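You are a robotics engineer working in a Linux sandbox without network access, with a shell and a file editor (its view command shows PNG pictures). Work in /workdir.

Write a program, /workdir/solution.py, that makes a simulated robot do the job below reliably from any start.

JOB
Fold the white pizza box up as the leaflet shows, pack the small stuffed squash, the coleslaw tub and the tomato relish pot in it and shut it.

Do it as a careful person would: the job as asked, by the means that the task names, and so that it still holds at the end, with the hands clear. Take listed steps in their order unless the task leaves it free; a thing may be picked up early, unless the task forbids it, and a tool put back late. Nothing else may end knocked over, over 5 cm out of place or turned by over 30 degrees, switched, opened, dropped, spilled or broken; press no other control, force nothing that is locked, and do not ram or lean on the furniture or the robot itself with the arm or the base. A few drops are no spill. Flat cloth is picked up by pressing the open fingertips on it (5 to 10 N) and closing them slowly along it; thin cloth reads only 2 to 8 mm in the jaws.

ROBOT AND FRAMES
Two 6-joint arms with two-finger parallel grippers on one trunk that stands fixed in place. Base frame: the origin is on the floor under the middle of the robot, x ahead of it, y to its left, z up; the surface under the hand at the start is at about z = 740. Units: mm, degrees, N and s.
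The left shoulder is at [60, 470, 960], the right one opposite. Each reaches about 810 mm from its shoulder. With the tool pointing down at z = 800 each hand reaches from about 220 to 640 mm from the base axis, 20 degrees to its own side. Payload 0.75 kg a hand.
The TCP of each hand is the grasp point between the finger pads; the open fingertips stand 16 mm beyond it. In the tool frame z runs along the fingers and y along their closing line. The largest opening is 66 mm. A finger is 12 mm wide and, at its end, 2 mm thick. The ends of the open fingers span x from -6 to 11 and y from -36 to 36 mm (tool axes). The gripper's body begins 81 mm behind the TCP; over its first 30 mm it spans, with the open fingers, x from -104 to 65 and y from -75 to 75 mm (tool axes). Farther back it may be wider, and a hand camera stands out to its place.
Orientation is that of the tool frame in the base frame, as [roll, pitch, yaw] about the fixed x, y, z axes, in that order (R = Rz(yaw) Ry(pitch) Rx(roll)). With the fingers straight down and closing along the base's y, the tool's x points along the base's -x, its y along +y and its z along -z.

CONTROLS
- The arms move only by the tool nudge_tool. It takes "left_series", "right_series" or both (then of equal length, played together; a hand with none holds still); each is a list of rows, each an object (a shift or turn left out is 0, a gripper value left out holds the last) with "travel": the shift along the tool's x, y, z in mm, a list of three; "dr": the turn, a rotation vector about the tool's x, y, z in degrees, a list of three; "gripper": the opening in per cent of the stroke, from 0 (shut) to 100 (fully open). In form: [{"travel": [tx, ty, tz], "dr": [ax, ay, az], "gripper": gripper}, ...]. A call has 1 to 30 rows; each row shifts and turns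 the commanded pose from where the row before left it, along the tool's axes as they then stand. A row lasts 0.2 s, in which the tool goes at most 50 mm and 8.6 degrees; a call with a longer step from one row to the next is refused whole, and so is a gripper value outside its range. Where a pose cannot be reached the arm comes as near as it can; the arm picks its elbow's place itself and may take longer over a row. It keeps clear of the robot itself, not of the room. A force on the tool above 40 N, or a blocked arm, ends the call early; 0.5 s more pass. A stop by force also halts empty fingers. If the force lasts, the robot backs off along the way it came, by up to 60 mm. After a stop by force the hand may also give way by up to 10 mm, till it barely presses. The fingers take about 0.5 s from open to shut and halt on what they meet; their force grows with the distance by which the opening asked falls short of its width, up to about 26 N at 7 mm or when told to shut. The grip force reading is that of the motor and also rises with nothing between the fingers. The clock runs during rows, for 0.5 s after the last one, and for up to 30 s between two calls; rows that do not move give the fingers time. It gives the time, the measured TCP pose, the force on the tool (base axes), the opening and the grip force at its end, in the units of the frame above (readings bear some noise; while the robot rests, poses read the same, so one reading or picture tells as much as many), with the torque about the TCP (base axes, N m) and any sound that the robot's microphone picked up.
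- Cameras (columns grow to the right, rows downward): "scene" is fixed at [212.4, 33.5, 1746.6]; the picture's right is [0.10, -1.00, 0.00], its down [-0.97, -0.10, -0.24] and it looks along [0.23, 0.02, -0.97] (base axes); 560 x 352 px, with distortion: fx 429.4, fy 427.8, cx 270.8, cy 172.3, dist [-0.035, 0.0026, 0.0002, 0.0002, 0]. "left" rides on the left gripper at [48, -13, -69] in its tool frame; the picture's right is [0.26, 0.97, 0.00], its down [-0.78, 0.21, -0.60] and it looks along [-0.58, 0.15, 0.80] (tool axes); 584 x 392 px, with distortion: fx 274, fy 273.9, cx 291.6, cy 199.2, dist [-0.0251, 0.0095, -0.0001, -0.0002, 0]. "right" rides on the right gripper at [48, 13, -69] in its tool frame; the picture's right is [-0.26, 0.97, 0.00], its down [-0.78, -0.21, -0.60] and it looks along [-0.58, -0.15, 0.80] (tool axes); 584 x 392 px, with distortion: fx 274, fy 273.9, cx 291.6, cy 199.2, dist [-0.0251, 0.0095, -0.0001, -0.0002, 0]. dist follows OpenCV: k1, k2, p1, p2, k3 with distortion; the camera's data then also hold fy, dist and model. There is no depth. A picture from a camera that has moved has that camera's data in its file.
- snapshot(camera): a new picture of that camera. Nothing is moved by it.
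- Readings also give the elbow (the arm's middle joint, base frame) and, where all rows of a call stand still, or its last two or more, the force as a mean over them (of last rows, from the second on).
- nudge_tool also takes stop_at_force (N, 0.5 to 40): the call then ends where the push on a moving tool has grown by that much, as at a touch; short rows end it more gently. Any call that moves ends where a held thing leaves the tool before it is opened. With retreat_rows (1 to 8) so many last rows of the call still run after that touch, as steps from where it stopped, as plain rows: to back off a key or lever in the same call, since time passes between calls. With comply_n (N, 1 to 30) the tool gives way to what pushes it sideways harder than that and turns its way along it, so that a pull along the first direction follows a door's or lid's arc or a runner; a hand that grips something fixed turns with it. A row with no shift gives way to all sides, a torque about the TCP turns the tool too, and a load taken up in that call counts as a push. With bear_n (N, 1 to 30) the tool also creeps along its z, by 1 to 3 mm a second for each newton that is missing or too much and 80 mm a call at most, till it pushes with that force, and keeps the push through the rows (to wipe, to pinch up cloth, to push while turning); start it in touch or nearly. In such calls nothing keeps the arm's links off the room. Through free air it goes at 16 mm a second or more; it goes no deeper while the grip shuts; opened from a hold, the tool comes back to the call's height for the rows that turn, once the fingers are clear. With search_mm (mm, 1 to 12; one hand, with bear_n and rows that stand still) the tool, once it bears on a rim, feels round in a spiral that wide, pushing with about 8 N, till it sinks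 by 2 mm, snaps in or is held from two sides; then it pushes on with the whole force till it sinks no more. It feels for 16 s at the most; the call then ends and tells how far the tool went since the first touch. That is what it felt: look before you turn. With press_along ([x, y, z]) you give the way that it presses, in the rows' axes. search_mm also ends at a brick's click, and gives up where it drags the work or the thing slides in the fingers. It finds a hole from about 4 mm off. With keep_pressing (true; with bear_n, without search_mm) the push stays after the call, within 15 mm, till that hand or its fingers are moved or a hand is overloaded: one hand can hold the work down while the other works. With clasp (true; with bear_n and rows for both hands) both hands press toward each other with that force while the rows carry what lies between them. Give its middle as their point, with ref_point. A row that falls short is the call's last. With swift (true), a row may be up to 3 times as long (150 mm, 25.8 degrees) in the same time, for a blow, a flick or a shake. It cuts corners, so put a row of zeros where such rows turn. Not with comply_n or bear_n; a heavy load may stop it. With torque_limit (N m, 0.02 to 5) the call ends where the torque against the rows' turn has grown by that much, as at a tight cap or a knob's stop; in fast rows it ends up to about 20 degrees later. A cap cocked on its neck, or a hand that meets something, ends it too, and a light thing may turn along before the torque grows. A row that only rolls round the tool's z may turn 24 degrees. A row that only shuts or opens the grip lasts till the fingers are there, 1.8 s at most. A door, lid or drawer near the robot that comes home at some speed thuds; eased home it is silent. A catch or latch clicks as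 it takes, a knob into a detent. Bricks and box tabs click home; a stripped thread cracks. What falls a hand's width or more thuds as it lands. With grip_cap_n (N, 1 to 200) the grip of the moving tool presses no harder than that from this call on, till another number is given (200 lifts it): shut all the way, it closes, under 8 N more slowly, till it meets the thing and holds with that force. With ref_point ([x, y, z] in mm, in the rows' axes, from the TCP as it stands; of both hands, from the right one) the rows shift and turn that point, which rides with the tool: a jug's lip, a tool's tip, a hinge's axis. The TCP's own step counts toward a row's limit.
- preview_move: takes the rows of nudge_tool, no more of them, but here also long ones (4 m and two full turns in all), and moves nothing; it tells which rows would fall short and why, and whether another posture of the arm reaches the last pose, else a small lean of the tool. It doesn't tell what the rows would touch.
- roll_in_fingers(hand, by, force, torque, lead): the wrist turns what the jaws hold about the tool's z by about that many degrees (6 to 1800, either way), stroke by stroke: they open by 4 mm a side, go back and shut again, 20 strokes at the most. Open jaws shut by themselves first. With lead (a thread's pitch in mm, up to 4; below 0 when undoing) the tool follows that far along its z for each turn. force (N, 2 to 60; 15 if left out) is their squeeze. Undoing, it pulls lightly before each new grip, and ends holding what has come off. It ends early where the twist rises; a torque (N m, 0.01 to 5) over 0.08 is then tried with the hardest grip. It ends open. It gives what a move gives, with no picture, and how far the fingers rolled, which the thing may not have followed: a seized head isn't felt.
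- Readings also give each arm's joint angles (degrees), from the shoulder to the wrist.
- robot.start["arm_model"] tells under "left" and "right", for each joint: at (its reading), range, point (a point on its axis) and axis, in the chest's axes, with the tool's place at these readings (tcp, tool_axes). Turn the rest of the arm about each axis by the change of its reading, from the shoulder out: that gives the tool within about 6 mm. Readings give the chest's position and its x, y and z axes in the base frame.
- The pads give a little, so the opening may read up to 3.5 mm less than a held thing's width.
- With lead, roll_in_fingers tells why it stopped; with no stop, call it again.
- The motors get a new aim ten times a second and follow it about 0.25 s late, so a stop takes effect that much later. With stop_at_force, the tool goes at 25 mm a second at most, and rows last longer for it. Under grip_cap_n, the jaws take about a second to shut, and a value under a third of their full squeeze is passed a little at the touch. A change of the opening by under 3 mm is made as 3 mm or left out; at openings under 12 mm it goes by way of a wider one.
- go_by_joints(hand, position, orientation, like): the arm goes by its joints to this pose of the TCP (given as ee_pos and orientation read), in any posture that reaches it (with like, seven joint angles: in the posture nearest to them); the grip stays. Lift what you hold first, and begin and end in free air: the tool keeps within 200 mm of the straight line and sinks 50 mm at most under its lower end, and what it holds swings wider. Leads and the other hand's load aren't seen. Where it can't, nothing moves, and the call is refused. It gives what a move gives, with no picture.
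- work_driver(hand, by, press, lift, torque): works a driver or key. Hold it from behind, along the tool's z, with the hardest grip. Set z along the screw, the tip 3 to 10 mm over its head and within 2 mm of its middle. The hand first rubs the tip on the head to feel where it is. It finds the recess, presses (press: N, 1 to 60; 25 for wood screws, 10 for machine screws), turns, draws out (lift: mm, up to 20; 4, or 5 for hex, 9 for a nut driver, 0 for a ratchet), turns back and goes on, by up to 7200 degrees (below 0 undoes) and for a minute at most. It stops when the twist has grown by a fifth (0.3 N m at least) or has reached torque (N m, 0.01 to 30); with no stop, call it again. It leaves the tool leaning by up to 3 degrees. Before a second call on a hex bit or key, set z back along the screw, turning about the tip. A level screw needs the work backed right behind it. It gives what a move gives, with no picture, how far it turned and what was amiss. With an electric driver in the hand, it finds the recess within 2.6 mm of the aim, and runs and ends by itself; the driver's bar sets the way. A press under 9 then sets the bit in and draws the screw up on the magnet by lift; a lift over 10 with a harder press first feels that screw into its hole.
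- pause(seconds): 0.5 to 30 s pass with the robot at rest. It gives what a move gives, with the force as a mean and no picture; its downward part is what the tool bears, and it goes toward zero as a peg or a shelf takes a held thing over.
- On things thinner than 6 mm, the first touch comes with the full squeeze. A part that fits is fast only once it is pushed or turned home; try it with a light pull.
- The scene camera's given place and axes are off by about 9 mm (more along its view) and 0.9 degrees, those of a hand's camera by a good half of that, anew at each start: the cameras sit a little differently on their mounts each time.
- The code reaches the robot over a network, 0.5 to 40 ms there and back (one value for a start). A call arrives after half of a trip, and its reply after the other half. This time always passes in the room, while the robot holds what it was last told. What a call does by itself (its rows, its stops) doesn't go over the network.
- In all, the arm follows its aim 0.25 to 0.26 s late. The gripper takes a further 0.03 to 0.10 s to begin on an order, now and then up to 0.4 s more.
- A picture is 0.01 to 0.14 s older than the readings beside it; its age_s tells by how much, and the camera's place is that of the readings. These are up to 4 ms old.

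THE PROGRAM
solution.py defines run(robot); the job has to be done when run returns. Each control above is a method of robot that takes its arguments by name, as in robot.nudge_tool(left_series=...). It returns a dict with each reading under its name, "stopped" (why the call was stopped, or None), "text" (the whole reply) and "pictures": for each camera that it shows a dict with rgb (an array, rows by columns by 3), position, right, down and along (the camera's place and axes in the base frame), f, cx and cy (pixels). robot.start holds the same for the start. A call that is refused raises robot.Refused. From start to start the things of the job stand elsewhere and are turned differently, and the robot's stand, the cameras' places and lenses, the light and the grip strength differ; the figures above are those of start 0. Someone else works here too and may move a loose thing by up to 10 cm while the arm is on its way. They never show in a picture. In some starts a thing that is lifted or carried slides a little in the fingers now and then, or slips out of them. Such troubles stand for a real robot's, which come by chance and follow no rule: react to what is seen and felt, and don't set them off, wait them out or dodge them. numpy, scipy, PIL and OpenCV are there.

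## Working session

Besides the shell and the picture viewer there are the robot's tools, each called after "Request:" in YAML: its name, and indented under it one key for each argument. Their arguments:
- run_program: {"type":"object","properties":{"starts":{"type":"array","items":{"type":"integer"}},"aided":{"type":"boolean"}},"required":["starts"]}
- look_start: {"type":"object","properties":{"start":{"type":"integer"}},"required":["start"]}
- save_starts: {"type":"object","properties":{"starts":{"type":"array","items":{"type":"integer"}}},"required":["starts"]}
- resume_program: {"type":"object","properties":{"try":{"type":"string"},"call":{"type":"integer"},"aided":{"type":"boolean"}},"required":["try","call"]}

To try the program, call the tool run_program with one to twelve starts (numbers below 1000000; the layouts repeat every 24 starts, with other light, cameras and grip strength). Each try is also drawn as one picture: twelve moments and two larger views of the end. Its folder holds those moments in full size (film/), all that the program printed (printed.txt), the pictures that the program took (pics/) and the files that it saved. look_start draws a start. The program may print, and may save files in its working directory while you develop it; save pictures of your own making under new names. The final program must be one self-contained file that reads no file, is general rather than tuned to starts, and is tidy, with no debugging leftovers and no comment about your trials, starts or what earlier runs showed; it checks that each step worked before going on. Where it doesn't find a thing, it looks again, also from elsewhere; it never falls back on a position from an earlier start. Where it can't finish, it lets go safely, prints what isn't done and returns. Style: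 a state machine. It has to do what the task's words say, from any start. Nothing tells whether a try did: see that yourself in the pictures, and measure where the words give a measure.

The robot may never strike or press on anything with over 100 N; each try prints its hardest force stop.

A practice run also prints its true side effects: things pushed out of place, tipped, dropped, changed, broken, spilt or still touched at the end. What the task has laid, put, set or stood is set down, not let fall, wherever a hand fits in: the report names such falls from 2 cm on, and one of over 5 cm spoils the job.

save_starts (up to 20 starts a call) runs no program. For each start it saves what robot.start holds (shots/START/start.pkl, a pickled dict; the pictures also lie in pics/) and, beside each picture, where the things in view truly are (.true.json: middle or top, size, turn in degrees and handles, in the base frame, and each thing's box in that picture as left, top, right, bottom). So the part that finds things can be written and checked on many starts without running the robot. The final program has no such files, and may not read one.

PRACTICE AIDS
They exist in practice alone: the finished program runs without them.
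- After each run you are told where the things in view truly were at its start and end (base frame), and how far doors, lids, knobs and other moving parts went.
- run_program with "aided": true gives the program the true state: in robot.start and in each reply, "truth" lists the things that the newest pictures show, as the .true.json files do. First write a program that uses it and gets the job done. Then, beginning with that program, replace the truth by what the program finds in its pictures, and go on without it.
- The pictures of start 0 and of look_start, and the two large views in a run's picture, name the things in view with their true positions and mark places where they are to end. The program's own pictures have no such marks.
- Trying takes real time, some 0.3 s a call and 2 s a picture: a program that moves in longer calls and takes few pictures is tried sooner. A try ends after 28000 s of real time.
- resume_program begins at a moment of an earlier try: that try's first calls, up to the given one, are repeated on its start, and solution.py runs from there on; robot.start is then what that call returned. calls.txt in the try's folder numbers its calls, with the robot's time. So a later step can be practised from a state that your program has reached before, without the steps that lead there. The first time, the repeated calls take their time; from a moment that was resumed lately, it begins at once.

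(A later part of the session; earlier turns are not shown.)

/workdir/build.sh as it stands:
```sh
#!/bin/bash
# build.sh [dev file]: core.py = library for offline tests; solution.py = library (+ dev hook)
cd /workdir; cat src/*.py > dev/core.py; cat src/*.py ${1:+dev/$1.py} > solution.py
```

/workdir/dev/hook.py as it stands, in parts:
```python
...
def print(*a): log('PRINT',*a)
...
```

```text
truly, at the start (base frame, mm): white pizza box middle [366.0, -7.0, 741.0], turned -167.0 degrees; small stuffed squash middle [273.0, 270.0, 768.0], turned 94.0 degrees; white pizza box inside top [367.0, -9.0, 743.0], turned -167.0 degrees; coleslaw tub middle [393.0, 278.0, 769.0], turned 94.0 degrees; tomato relish pot middle [470.0, 282.0, 765.0], turned 94.0 degrees; cherry cheese board middle [348.0, 275.0, 745.0], turned 94.0 degrees; white pizza box inner wall middle [328.0, 155.0, 741.0], turned to -0.0 degrees (shut 90.0, open 0.0); white pizza box left front ear middle [463.0, 131.0, 741.0], turned to -0.0 degrees (shut 90.0, open 0.0); white pizza box wall top middle [334.0, 129.0, 741.0], turned to -0.0 degrees (shut 90.0, open 0.0); white pizza box right side middle [244.0, -36.0, 741.0], turned to 0.0 degrees (shut 90.0, open 0.0); white pizza box front wall middle [341.0, 101.0, 741.0], turned to -0.0 degrees (shut 90.0, open 0.0); white pizza box right front ear middle [218.0, 74.0, 741.0], turned to -0.0 degrees (shut 90.0, open 0.0); white pizza box right back ear middle [269.0, -144.0, 741.0], turned to 0.0 degrees (shut 90.0, open 0.0); white pizza box back wall middle [392.0, -115.0, 741.0], turned to -0.0 degrees (shut 90.0, open 0.0); white pizza box left side middle [489.0, 22.0, 741.0], turned to 0.0 degrees (shut 90.0, open 0.0); white pizza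 box right lid wing middle [304.0, -248.0, 741.0], turned to 0.0 degrees (shut 90.0, open 0.0)
truly, at the end (base frame, mm): white pizza box middle [379.0, -139.0, 741.0], turned 121.0 degrees; small stuffed squash middle [353.0, -95.0, 761.0], turned 121.0 degrees; white pizza box inside top [378.0, -140.0, 743.0], turned 121.0 degrees; coleslaw tub middle [418.0, -154.0, 762.0], turned -101.0 degrees; tomato relish pot middle [364.0, -186.0, 758.0], turned -16.0 degrees; checked napkin middle [503.0, -704.0, 760.0], its own corners [[595.0, -662.0, 741.0], [556.0, -754.0, 741.0], [517.0, -821.0, 756.0], [404.0, -583.0, 741.0]], 30% lying open; white pizza box left back ear middle [348.0, -243.0, 765.0], turned to 97.0 degrees (shut 90.0, open 0.0); cherry cheese board middle [348.0, 275.0, 745.0], turned 93.0 degrees; white pizza box left side middle [430.0, -226.0, 766.0], turned to 91.2 degrees (shut 90.0, open 0.0); white pizza box back wall middle [304.0, -183.0, 766.0], turned to 89.4 degrees (shut 90.0, open 0.0)
truly, parts that move: white pizza box inner wall turns from 90 (shut) to 0 (open) degrees: -0 at the start, -2.2 to 102.9 on the way, 96.2 at the end; white pizza box left front ear turns from 90 (shut) to 0 (open) degrees: -0 at the start, -32.3 to 120.8 on the way, 89.6 at the end; white pizza box wall top turns from 90 (shut) to 0 (open) degrees: -0 at the start, -0 to 144 on the way, 82.9 at the end; white pizza box right side turns from 90 (shut) to 0 (open) degrees: 0 at the start, 0 to 146.7 on the way, 91.2 at the end; white pizza box front wall turns from 90 (shut) to 0 (open) degrees: -0 at the start, -0.2 to 90.5 on the way, 89.5 at the end; white pizza box right front ear turns from 90 (shut) to 0 (open) degrees: -0 at the start, -24.9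 to 114.9 on the way, 89.6 at the end; white pizza box right back ear turns from 90 (shut) to 0 (open) degrees: 0 at the start, -25.2 to 169.9 on the way, 96.5 at the end; white pizza box back wall turns from 90 (shut) to 0 (open) degrees: -0 at the start, -0.4 to 90.7 on the way, 89.4 at the end
raise sides: the card did not come up
The box is folded, packed and shut.

start 162: the program ran to its end; ended at 1137 s after 683 calls; force stops 0; side effects: none; picture: runs/123_start162/film.png
truly, at the start (base frame, mm): white pizza box middle [511.0, -321.0, 741.0], turned -171.0 degrees; small stuffed squash middle [597.0, 101.0, 768.0], turned -54.0 degrees; white pizza box inside top [511.0, -322.0, 743.0], turned -171.0 degrees; coleslaw tub middle [501.0, 30.0, 769.0], turned -54.0 degrees; tomato relish pot middle [439.0, -15.0, 765.0], turned -54.0 degrees; white pizza box right front ear middle [369.0, -229.0, 741.0], turned to -0.0 degrees (shut 90.0, open 0.0); white pizza box right side middle [386.0, -340.0, 741.0], turned to 0.0 degrees (shut 90.0, open 0.0); white pizza box front wall middle [494.0, -211.0, 741.0], turned to -0.0 degrees (shut 90.0, open 0.0); white pizza box wall top middle [490.0, -183.0, 741.0], turned to -0.0 degrees (shut 90.0, open 0.0); white pizza box inner wall middle [486.0, -156.0, 741.0], turned to -0.0 degrees (shut 90.0, open 0.0); cherry cheese board middle [537.0, 57.0, 745.0], turned -54.0 degrees; white pizza box right back ear middle [403.0, -449.0, 741.0], turned to 0.0 degrees (shut 90.0, open 0.0); white pizza box back wall middle [528.0, -431.0, 741.0], turned to -0.0 degrees (shut 90.0, open 0.0); white pizza box left front ear middle [619.0, -191.0, 741.0], turned to -0.0 degrees (shut 90.0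, open 0.0); white pizza box left side middle [636.0, -302.0, 741.0], turned to 0.0 degrees (shut 90.0, open 0.0)
truly, at the end (base frame, mm): white pizza box middle [413.0, -222.0, 741.0], turned 120.0 degrees; small stuffed squash middle [381.0, -188.0, 761.0], turned 120.0 degrees; white pizza box inside top [412.0, -223.0, 743.0], turned 120.0 degrees; coleslaw tub middle [452.0, -245.0, 762.0], turned 106.0 degrees; tomato relish pot middle [391.0, -280.0, 758.0], turned 107.0 degrees; white pizza box left back ear middle [380.0, -327.0, 765.0], turned to 94.5 degrees (shut 90.0, open 0.0); white pizza box left lid wing middle [459.0, -309.0, 770.0], turned to 88.0 degrees (shut 90.0, open 0.0); white pizza box left side middle [464.0, -310.0, 766.0], turned to 91.1 degrees (shut 90.0, open 0.0); white pizza box back wall middle [338.0, -266.0, 766.0], turned to 88.3 degrees (shut 90.0, open 0.0); white pizza box lid middle [408.0, -226.0, 789.0], turned to 93.0 degrees (shut 90.0, open 0.0); white pizza box right back ear middle [307.0, -199.0, 765.0], turned to 95.2 degrees (shut 90.0, open 0.0); white pizza box wall top middle [486.0, -180.0, 790.0], turned to 94.8 degrees (shut 90.0, open 0.0)
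truly, parts that move: white pizza box right front ear turns from 90 (shut) to 0 (open) degrees: -0 at the start, -27.8 to 124.4 on the way, 89.6 at the end; white pizza box right side turns from 90 (shut) to 0 (open) degrees: 0 at the start, 0 to 148 on the way, 91 at the end; white pizza box front wall turns from 90 (shut) to 0 (open) degrees: -0 at the start, -0.3 to 90.4 on the way, 89.5 at the end; white pizza box wall top turns from 90 (shut) to 0 (open) degrees: -0 at the start, -0 to 137.7 on the way, 94.8 at the end; white pizza box inner wall turns from 90 (shut) to 0 (open) degrees: -0 at the start, -1.7 to 106.6 on the way, 84.4 at the end; white pizza box right back ear turns from 90 (shut) to 0 (open) degrees: 0 at the start, -27.8 to 172 on the way, 95.2 at the end; white pizza box back wall turns from 90 (shut) to 0 (open) degrees: -0 at the start, -0.7 to 90.7 on the way, 88.3 at the end; white pizza box left front ear turns from 90 (shut) to 0 (open) degrees: -0 at the start, -27.9 to 122 on the way, 89.6 at the end
The box is folded, packed and shut.

start 163: the program ran to its end; ended at 1038 s after 630 calls; force stops 0; side effects: none; picture: runs/123_start163/film.png
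truly, at the start (base frame, mm): white pizza box middle [415.0, -232.0, 741.0], turned 174.0 degrees; small stuffed squash middle [536.0, 75.0, 768.0], turned -94.0 degrees; white pizza box inside top [415.0, -233.0, 743.0], turned 174.0 degrees; coleslaw tub middle [416.0, 84.0, 769.0], turned -94.0 degrees; tomato relish pot middle [339.0, 89.0, 765.0], turned -94.0 degrees; white pizza box right side middle [290.0, -219.0, 741.0], turned to 0.0 degrees (shut 90.0, open 0.0); white pizza box right front ear middle [301.0, -107.0, 741.0], turned to -0.0 degrees (shut 90.0, open 0.0); white pizza box right back ear middle [279.0, -329.0, 741.0], turned to 0.0 degrees (shut 90.0, open 0.0); white pizza box back wall middle [404.0, -342.0, 741.0], turned to -0.0 degrees (shut 90.0, open 0.0); cherry cheese board middle [461.0, 81.0, 745.0], turned -94.0 degrees; white pizza box inner wall middle [432.0, -66.0, 741.0], turned to -0.0 degrees (shut 90.0, open 0.0); white pizza box wall top middle [429.0, -93.0, 741.0], turned to -0.0 degrees (shut 90.0, open 0.0); white pizza box front wall middle [426.0, -121.0, 741.0], turned to -0.0 degrees (shut 90.0, open 0.0); white pizza box right lid wing middle [278.0, -439.0, 741.0], turned to 0.0 degrees (shut 90.0, open 0.0); white pizza box lid middle [394.0, -448.0, 741.0], turned to 0.0 degrees (shut 90.0, open 0.0); white pizza box left side middle [541.0, -244.0, 741.0], turned to 0.0 degrees (shut 90.0, open 0.0)
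truly, at the end (base frame, mm): white pizza box middle [368.0, -165.0, 741.0], turned 114.0 degrees; small stuffed squash middle [341.0, -130.0, 761.0], turned 115.0 degrees; white pizza box inside top [367.0, -166.0, 743.0], turned 114.0 degrees; coleslaw tub middle [403.0, -195.0, 762.0], turned 52.0 degrees; tomato relish pot middle [347.0, -219.0, 758.0], turned 67.0 degrees; white pizza box left back ear middle [322.0, -266.0, 765.0], turned to 90.1 degrees (shut 90.0, open 0.0); white pizza box left lid wing middle [405.0, -255.0, 769.0], turned to 88.0 degrees (shut 90.0, open 0.0); white pizza box left side middle [410.0, -257.0, 766.0], turned to 91.1 degrees (shut 90.0, open 0.0); white pizza box back wall middle [289.0, -201.0, 766.0], turned to 88.9 degrees (shut 90.0, open 0.0); white pizza box lid middle [363.0, -167.0, 788.0], turned to 92.7 degrees (shut 90.0, open 0.0)
truly, parts that move: white pizza box right side turns from 90 (shut) to 0 (open) degrees: 0 at the start, 0 to 146.1 on the way, 91 at the end; white pizza box right front ear turns from 90 (shut) to 0 (open) degrees: -0 at the start, -22.7 to 127.3 on the way, 89.6 at the end; white pizza box right back ear turns from 90 (shut) to 0 (open) degrees: 0 at the start, -23.1 to 170.9 on the way, 90.1 at the end; white pizza box back wall turns from 90 (shut) to 0 (open) degrees: -0 at the start, -0.5 to 90.5 on the way, 88.9 at the end; white pizza box inner wall turns from 90 (shut) to 0 (open) degrees: -0 at the start, -2.6 to 109.7 on the way, 87.5 at the end; white pizza box wall top turns from 90 (shut) to 0 (open) degrees: -0 at the start, -0 to 145.8 on the way, 91.7 at the end; white pizza box front wall turns from 90 (shut) to 0 (open) degrees: -0 at the start, -0.2 to 90.5 on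 the way, 89.4 at the end; white pizza box right lid wing turns from 90 (shut) to 0 (open) degrees: 0 at the start, 0 to 95.3 on the way, 88 at the end
The box is folded, packed and shut.

start 164: the program ran to its end; ended at 1044 s after 639 calls; force stops 0; side effects: none; picture: runs/123_start164/film.png
truly, at the start (base frame, mm): white pizza box middle [437.0, -44.0, 741.0], turned 169.0 degrees; small stuffed squash middle [580.0, 238.0, 768.0], turned -88.0 degrees; white pizza box inside top [436.0, -46.0, 743.0], turned 169.0 degrees; coleslaw tub middle [460.0, 233.0, 769.0], turned -88.0 degrees; tomato relish pot middle [383.0, 230.0, 765.0], turned -88.0 degrees; white pizza box right back ear middle [292.0, -129.0, 741.0], turned to 0.0 degrees (shut 90.0, open 0.0); white pizza box right side middle [313.0, -20.0, 741.0], turned to -0.0 degrees (shut 90.0, open 0.0); white pizza box back wall middle [415.0, -154.0, 741.0], turned to -0.0 degrees (shut 90.0, open 0.0); white pizza box right front ear middle [334.0, 90.0, 741.0], turned to -0.0 degrees (shut 90.0, open 0.0); cherry cheese board middle [505.0, 235.0, 745.0], turned -88.0 degrees; white pizza box inner wall middle [468.0, 119.0, 741.0], turned to -0.0 degrees (shut 90.0, open 0.0); white pizza box right lid wing middle [281.0, -239.0, 741.0], turned to 0.0 degrees (shut 90.0, open 0.0); white pizza box wall top middle [463.0, 92.0, 741.0], turned to -0.0 degrees (shut 90.0, open 0.0); white pizza box lid middle [395.0, -258.0, 741.0], turned to -0.0 degrees (shut 90.0, open 0.0); white pizza box front wall middle [458.0, 65.0, 741.0], turned to -0.0 degrees (shut 90.0, open 0.0); white pizza box left back ear middle [539.0, -177.0, 741.0], turned to 0.0 degrees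 (shut 90.0, open 0.0)
truly, at the end (base frame, mm): white pizza box middle [430.0, -138.0, 741.0], turned 119.0 degrees; small stuffed squash middle [401.0, -98.0, 761.0], turned 118.0 degrees; white pizza box inside top [429.0, -138.0, 743.0], turned 119.0 degrees; coleslaw tub middle [473.0, -158.0, 762.0], turned 107.0 degrees; tomato relish pot middle [412.0, -193.0, 758.0], turned 173.0 degrees; white pizza box left back ear middle [395.0, -241.0, 765.0], turned to 93.8 degrees (shut 90.0, open 0.0); white pizza box left side middle [479.0, -226.0, 766.0], turned to 91.1 degrees (shut 90.0, open 0.0); white pizza box back wall middle [354.0, -180.0, 766.0], turned to 89.6 degrees (shut 90.0, open 0.0); cherry cheese board middle [505.0, 235.0, 745.0], turned -88.0 degrees; checked napkin middle [653.0, -705.0, 760.0], its own corners [[745.0, -662.0, 741.0], [706.0, -754.0, 741.0], [667.0, -821.0, 756.0], [554.0, -583.0, 741.0]], 30% lying open
truly, parts that move: white pizza box right back ear turns from 90 (shut) to 0 (open) degrees: 0 at the start, -27.9 to 171.4 on the way, 97.2 at the end; white pizza box right side turns from 90 (shut) to 0 (open) degrees: -0 at the start, -0 to 148.1 on the way, 90 at the end; white pizza box back wall turns from 90 (shut) to 0 (open) degrees: -0 at the start, -1 to 90.6 on the way, 89.6 at the end; white pizza box right front ear turns from 90 (shut) to 0 (open) degrees: -0 at the start, -27.8 to 126.3 on the way, 89.6 at the end; white pizza box inner wall turns from 90 (shut) to 0 (open) degrees: -0 at the start, -1.9 to 108.4 on the way, 98.3 at the end; white pizza box right lid wing turns from 90 (shut) to 0 (open) degrees: 0 at the start, 0 to 92.2 on the way, 87.9 at the end; white pizza box wall top turns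 from 90 (shut) to 0 (open) degrees: -0 at the start, -0 to 139.7 on the way, 80.8 at the end; white pizza box lid turns from 90 (shut) to 0 (open) degrees: -0 at the start, -0.4 to 91.9 on the way, 91.9 at the end
The box is folded, packed and shut.

start 165: the program ran to its end; ended at 1065 s after 657 calls; force stops 0; side effects: none; picture: runs/123_start165/film.png
truly, at the start (base frame, mm): white pizza box middle [404.0, -35.0, 741.0], turned -174.0 degrees; small stuffed squash middle [460.0, 242.0, 768.0], turned 96.0 degrees; white pizza box inside top [404.0, -37.0, 743.0], turned -174.0 degrees; coleslaw tub middle [579.0, 255.0, 769.0], turned 96.0 degrees; tomato relish pot middle [656.0, 263.0, 765.0], turned 96.0 degrees; white pizza box right side middle [279.0, -49.0, 741.0], turned to 0.0 degrees (shut 90.0, open 0.0); white pizza box right back ear middle [290.0, -159.0, 741.0], turned to 0.0 degrees (shut 90.0, open 0.0); white pizza box back wall middle [416.0, -146.0, 741.0], turned to -0.0 degrees (shut 90.0, open 0.0); white pizza box right front ear middle [267.0, 63.0, 741.0], turned to -0.0 degrees (shut 90.0, open 0.0); white pizza box front wall middle [393.0, 75.0, 741.0], turned to -0.0 degrees (shut 90.0, open 0.0); white pizza box wall top middle [390.0, 103.0, 741.0], turned to -0.0 degrees (shut 90.0, open 0.0); white pizza box right lid wing middle [312.0, -267.0, 741.0], turned to 0.0 degrees (shut 90.0, open 0.0); white pizza box lid middle [427.0, -252.0, 741.0], turned to 0.0 degrees (shut 90.0, open 0.0); white pizza box left side middle [530.0, -22.0, 741.0], turned to 0.0 degrees (shut 90.0, open 0.0); white pizza box left back ear middle [541.0, -132.0, 741.0], turned to 0.0 degrees (shut 90.0,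 open 0.0); white pizza box inner wall middle [387.0, 130.0, 741.0], turned to -0.0 degrees (shut 90.0, open 0.0)
truly, at the end (base frame, mm): white pizza box middle [381.0, -123.0, 741.0], turned 129.0 degrees; small stuffed squash middle [352.0, -93.0, 761.0], turned 129.0 degrees; white pizza box inside top [380.0, -124.0, 743.0], turned 129.0 degrees; coleslaw tub middle [430.0, -141.0, 762.0], turned -21.0 degrees; tomato relish pot middle [377.0, -177.0, 758.0], turned 16.0 degrees; checked napkin middle [553.0, -705.0, 760.0], its own corners [[645.0, -662.0, 741.0], [606.0, -754.0, 741.0], [567.0, -821.0, 756.0], [454.0, -583.0, 741.0]], 30% lying open; white pizza box left back ear middle [363.0, -233.0, 766.0], turned to 89.7 degrees (shut 90.0, open 0.0); white pizza box left lid wing middle [441.0, -201.0, 771.0], turned to 88.0 degrees (shut 90.0, open 0.0); white pizza box left side middle [445.0, -202.0, 766.0], turned to 90.8 degrees (shut 90.0, open 0.0); white pizza box back wall middle [314.0, -178.0, 766.0], turned to 89.9 degrees (shut 90.0, open 0.0); cherry cheese board middle [535.0, 250.0, 745.0], turned 96.0 degrees
truly, parts that move: white pizza box right side turns from 90 (shut) to 0 (open) degrees: 0 at the start, 0 to 145.2 on the way, 89.2 at the end; white pizza box right back ear turns from 90 (shut) to 0 (open) degrees: 0 at the start, -21 to 172 on the way, 89.6 at the end; white pizza box back wall turns from 90 (shut) to 0 (open) degrees: -0 at the start, -0.9 to 90.2 on the way, 89.9 at the end; white pizza box right front ear turns from 90 (shut) to 0 (open) degrees: -0 at the start, -20.7 to 125.9 on the way, 89.6 at the end; white pizza box front wall turns from 90 (shut) to 0 (open) degrees: -0 at the start, -0.2 to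 90.6 on the way, 89.4 at the end; white pizza box wall top turns from 90 (shut) to 0 (open) degrees: -0 at the start, -0 to 147.7 on the way, 85.5 at the end; white pizza box right lid wing turns from 90 (shut) to 0 (open) degrees: 0 at the start, 0 to 92.9 on the way, 87.7 at the end; white pizza box lid turns from 90 (shut) to 0 (open) degrees: 0 at the start, -0.7 to 90.6 on the way, 90.6 at the end
The box is folded, packed and shut.

start 166: the program ran to its end; ended at 1324 s after 803 calls; force stops 2, the hardest at 40 N; side effects: none; picture: runs/123_start166/film.png
truly, at the start (base frame, mm): white pizza box middle [311.0, -292.0, 741.0], turned 178.0 degrees; small stuffed squash middle [462.0, 81.0, 768.0], turned -65.0 degrees; white pizza box inside top [311.0, -293.0, 743.0], turned 178.0 degrees; coleslaw tub middle [353.0, 31.0, 769.0], turned -65.0 degrees; tomato relish pot middle [283.0, -1.0, 765.0], turned -65.0 degrees; white pizza box left side middle [438.0, -296.0, 741.0], turned to 0.0 degrees (shut 90.0, open 0.0); cherry cheese board middle [394.0, 50.0, 745.0], turned -65.0 degrees; white pizza box inner wall middle [318.0, -125.0, 741.0], turned to -0.0 degrees (shut 90.0, open 0.0); pizza box leaflet middle [615.0, -341.0, 873.0], turned -87.0 degrees; white pizza box left back ear middle [433.0, -407.0, 741.0], turned to 0.0 degrees (shut 90.0, open 0.0); white pizza box back wall middle [307.0, -403.0, 741.0], turned to -0.0 degrees (shut 90.0, open 0.0); white pizza box left front ear middle [442.0, -184.0, 741.0], turned to -0.0 degrees (shut 90.0, open 0.0); white pizza box front wall middle [316.0, -180.0, 741.0], turned to -0.0 degrees (shut 90.0, open 0.0); white pizza box wall top middle [317.0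, -152.0, 741.0], turned to -0.0 degrees (shut 90.0, open 0.0); white pizza box right front ear middle [190.0, -175.0, 741.0], turned to -0.0 degrees (shut 90.0, open 0.0); white pizza box right side middle [185.0, -287.0, 741.0], turned to 0.0 degrees (shut 90.0, open 0.0)
truly, at the end (base frame, mm): white pizza box middle [334.0, -212.0, 741.0], turned 109.0 degrees; small stuffed squash middle [309.0, -173.0, 761.0], turned 108.0 degrees; white pizza box inside top [333.0, -212.0, 743.0], turned 109.0 degrees; coleslaw tub middle [370.0, -243.0, 762.0], turned 67.0 degrees; tomato relish pot middle [308.0, -265.0, 758.0], turned 61.0 degrees; white pizza box left lid wing middle [365.0, -304.0, 770.0], turned to 88.1 degrees (shut 90.0, open 0.0); white pizza box left side middle [367.0, -307.0, 766.0], turned to 91.2 degrees (shut 90.0, open 0.0); white pizza box left back ear middle [283.0, -307.0, 765.0], turned to 96.9 degrees (shut 90.0, open 0.0); pizza box leaflet middle [626.0, -341.0, 873.0], turned -87.0 degrees; white pizza box back wall middle [253.0, -240.0, 766.0], turned to 90.6 degrees (shut 90.0, open 0.0); white pizza box lid middle [330.0, -213.0, 789.0], turned to 90.4 degrees (shut 90.0, open 0.0); checked napkin middle [503.0, -855.0, 760.0], its own corners [[595.0, -812.0, 741.0], [556.0, -904.0, 741.0], [517.0, -971.0, 756.0], [403.0, -733.0, 741.0]], 31% lying open; white pizza box wall top middle [413.0, -184.0, 791.0], turned to 90.5 degrees (shut 90.0, open 0.0); white pizza box lid flap middle [403.0, -188.0, 768.0], turned to 100.3 degrees (shut 90.0, open 0.0); white pizza box inner wall middle [409.0, -185.0, 766.0], turned to 88.6 degrees (shut 90.0, open 0.0); white pizza box front wall middle [416.0, -183.0, 766.0], turned to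 89.4 degrees (shut 90.0, open 0.0)
truly, parts that move: white pizza box left side turns from 90 (shut) to 0 (open) degrees: 0 at the start, 0 to 146.8 on the way, 91.2 at the end; white pizza box inner wall turns from 90 (shut) to 0 (open) degrees: -0 at the start, -2.5 to 101.6 on the way, 88.6 at the end; white pizza box left back ear turns from 90 (shut) to 0 (open) degrees: 0 at the start, -25.2 to 169.6 on the way, 96.9 at the end; white pizza box back wall turns from 90 (shut) to 0 (open) degrees: -0 at the start, -1.5 to 90.7 on the way, 90.6 at the end; white pizza box left front ear turns from 90 (shut) to 0 (open) degrees: -0 at the start, -24.9 to 116.8 on the way, 89.6 at the end; white pizza box front wall turns from 90 (shut) to 0 (open) degrees: -0 at the start, -0.2 to 90.5 on the way, 89.4 at the end; white pizza box wall top turns from 90 (shut) to 0 (open) degrees: -0 at the start, -0.1 to 140.2 on the way, 90.5 at the end; white pizza box right front ear turns from 90 (shut) to 0 (open) degrees: -0 at the start, -19.6 to 127.4 on the way, 89.6 at the end
survey: a move fell short
survey: a move fell short
survey: a move fell short
raise sides: there is no room to work at the box
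raise sides: there is no room to work at the box
The box is folded, packed and shut.
```

```bash
cd /workdir; ls runs/123_start155/film | tail -5; python3 - <<'E'
from PIL import Image
import glob
print(Image.open('/workdir/runs/123_start155/film.png').size)
for f in sorted(glob.glob('/workdir/runs/123_start155/film/*'))[-3:]: print(f,Image.open(f).size)
E
cat mont.py
```

```text
07_550s.png
08_684s.png
09_810s.png
10_918s.png
11_1019s.png
(1280, 1000)
/workdir/runs/123_start155/film/09_810s.png (640, 400)
/workdir/runs/123_start155/film/10_918s.png (640, 400)
/workdir/runs/123_start155/film/11_1019s.png (640, 400)
import sys,numpy as np,cv2,glob
from PIL import Image
# usage: mont.py ncol scale files...
nc=int(sys.argv[1]); sc=float(sys.argv[2]); ims=[]
for f in sys.argv[3:]:
    im=np.array(Image.open(f).convert('RGB'))
    if 'left' in f.split('/')[-1] or 'right' in f.split('/')[-1]: im=im[::-1,::-1].copy()
    im=cv2.resize(im,None,fx=sc,fy=sc,interpolation=cv2.INTER_CUBIC if sc>1 else cv2.INTER_AREA)
    cv2.putText(im,f.split('/')[-1][:-4],(5,18),0,0.55,(255,0,0),2); ims.append(im)
H=max(i.shape[0] for i in ims); W=max(i.shape[1] for i in ims)
out=np.zeros((H*((len(ims)+nc-1)//nc),W*nc,3),np.uint8)
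for k,im in enumerate(ims): out[k//nc*H:k//nc*H+im.shape[0],k%nc*W:k%nc*W+im.shape[1]]=im
Image.fromarray(out).save('/workdir/v/m.png')
```

View /workdir/runs/123_start166/film.png

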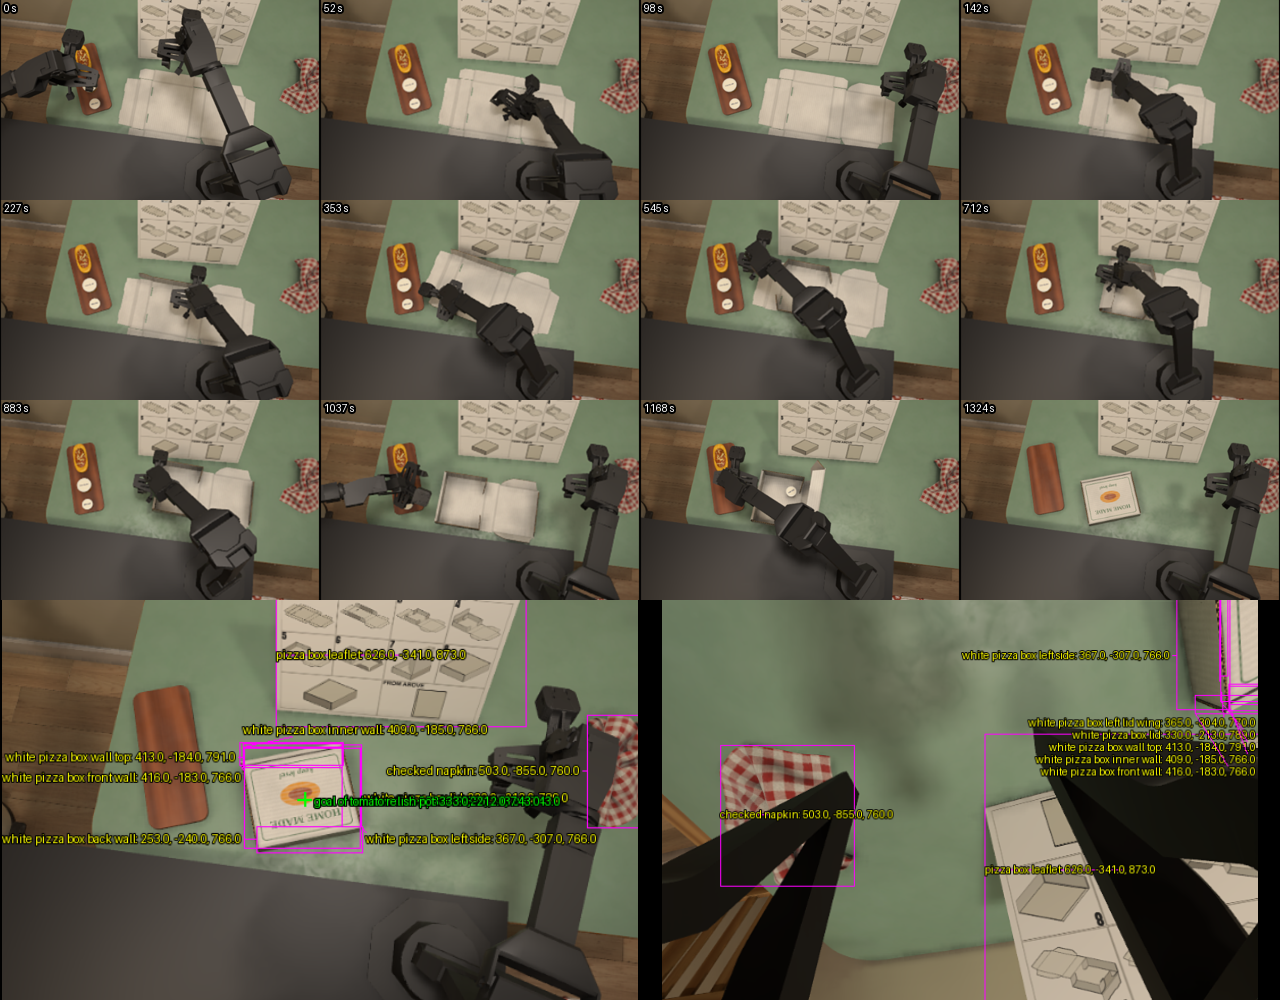

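```bash
cd /workdir; cat > fin.py <<'E'
import sys,glob,numpy as np,cv2
from PIL import Image
ims=[]
for d in sorted(glob.glob('runs/%s_start*'%sys.argv[1])):
    im=np.array(Image.open(sorted(glob.glob(d+'/film/11_*'))[0]).convert('RGB'))[40:340,110:530].copy()
    cv2.putText(im,d.split('start')[1],(5,18),0,0.6,(255,0,0),2); ims.append(im)
while len(ims)%3: ims.append(ims[0]*0)
Image.fromarray(np.vstack([np.hstack(ims[i:i+3]) for i in range(0,len(ims),3)])).save('v/m.png')
E
python3 fin.py 123
```

```text
(no output)
```

View /workdir/v/m.png

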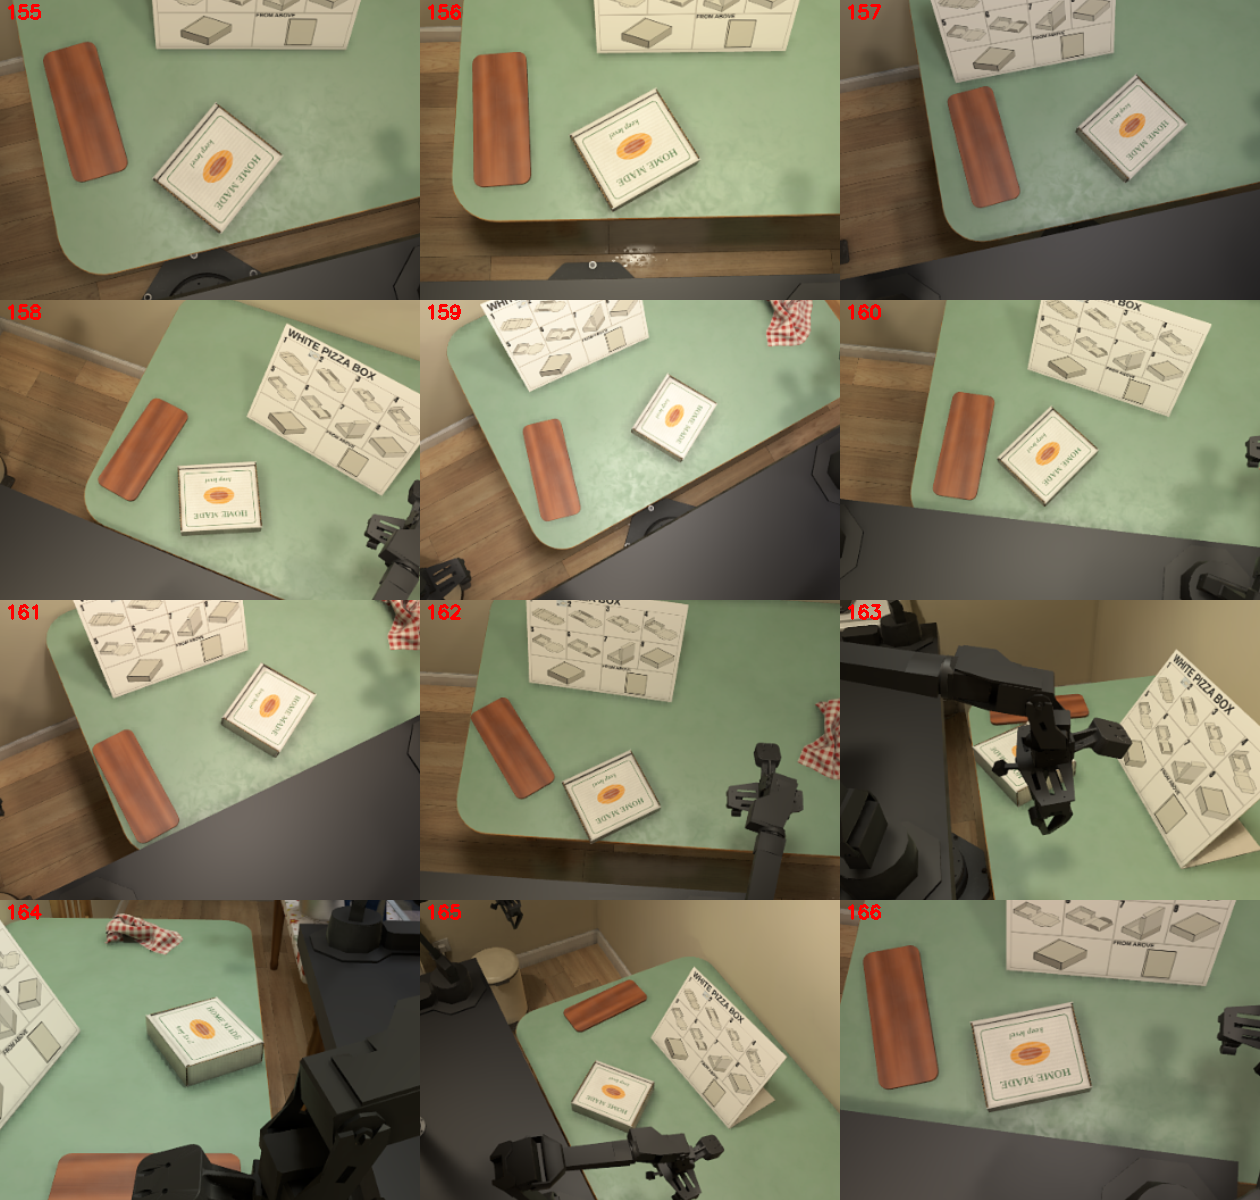

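```bash
cd /workdir; md5sum solution.py sol_123.py; ./build.sh hook
```

```text
67058bcea3b2d30995b50c722202f07a  solution.py
67058bcea3b2d30995b50c722202f07a  sol_123.py
```

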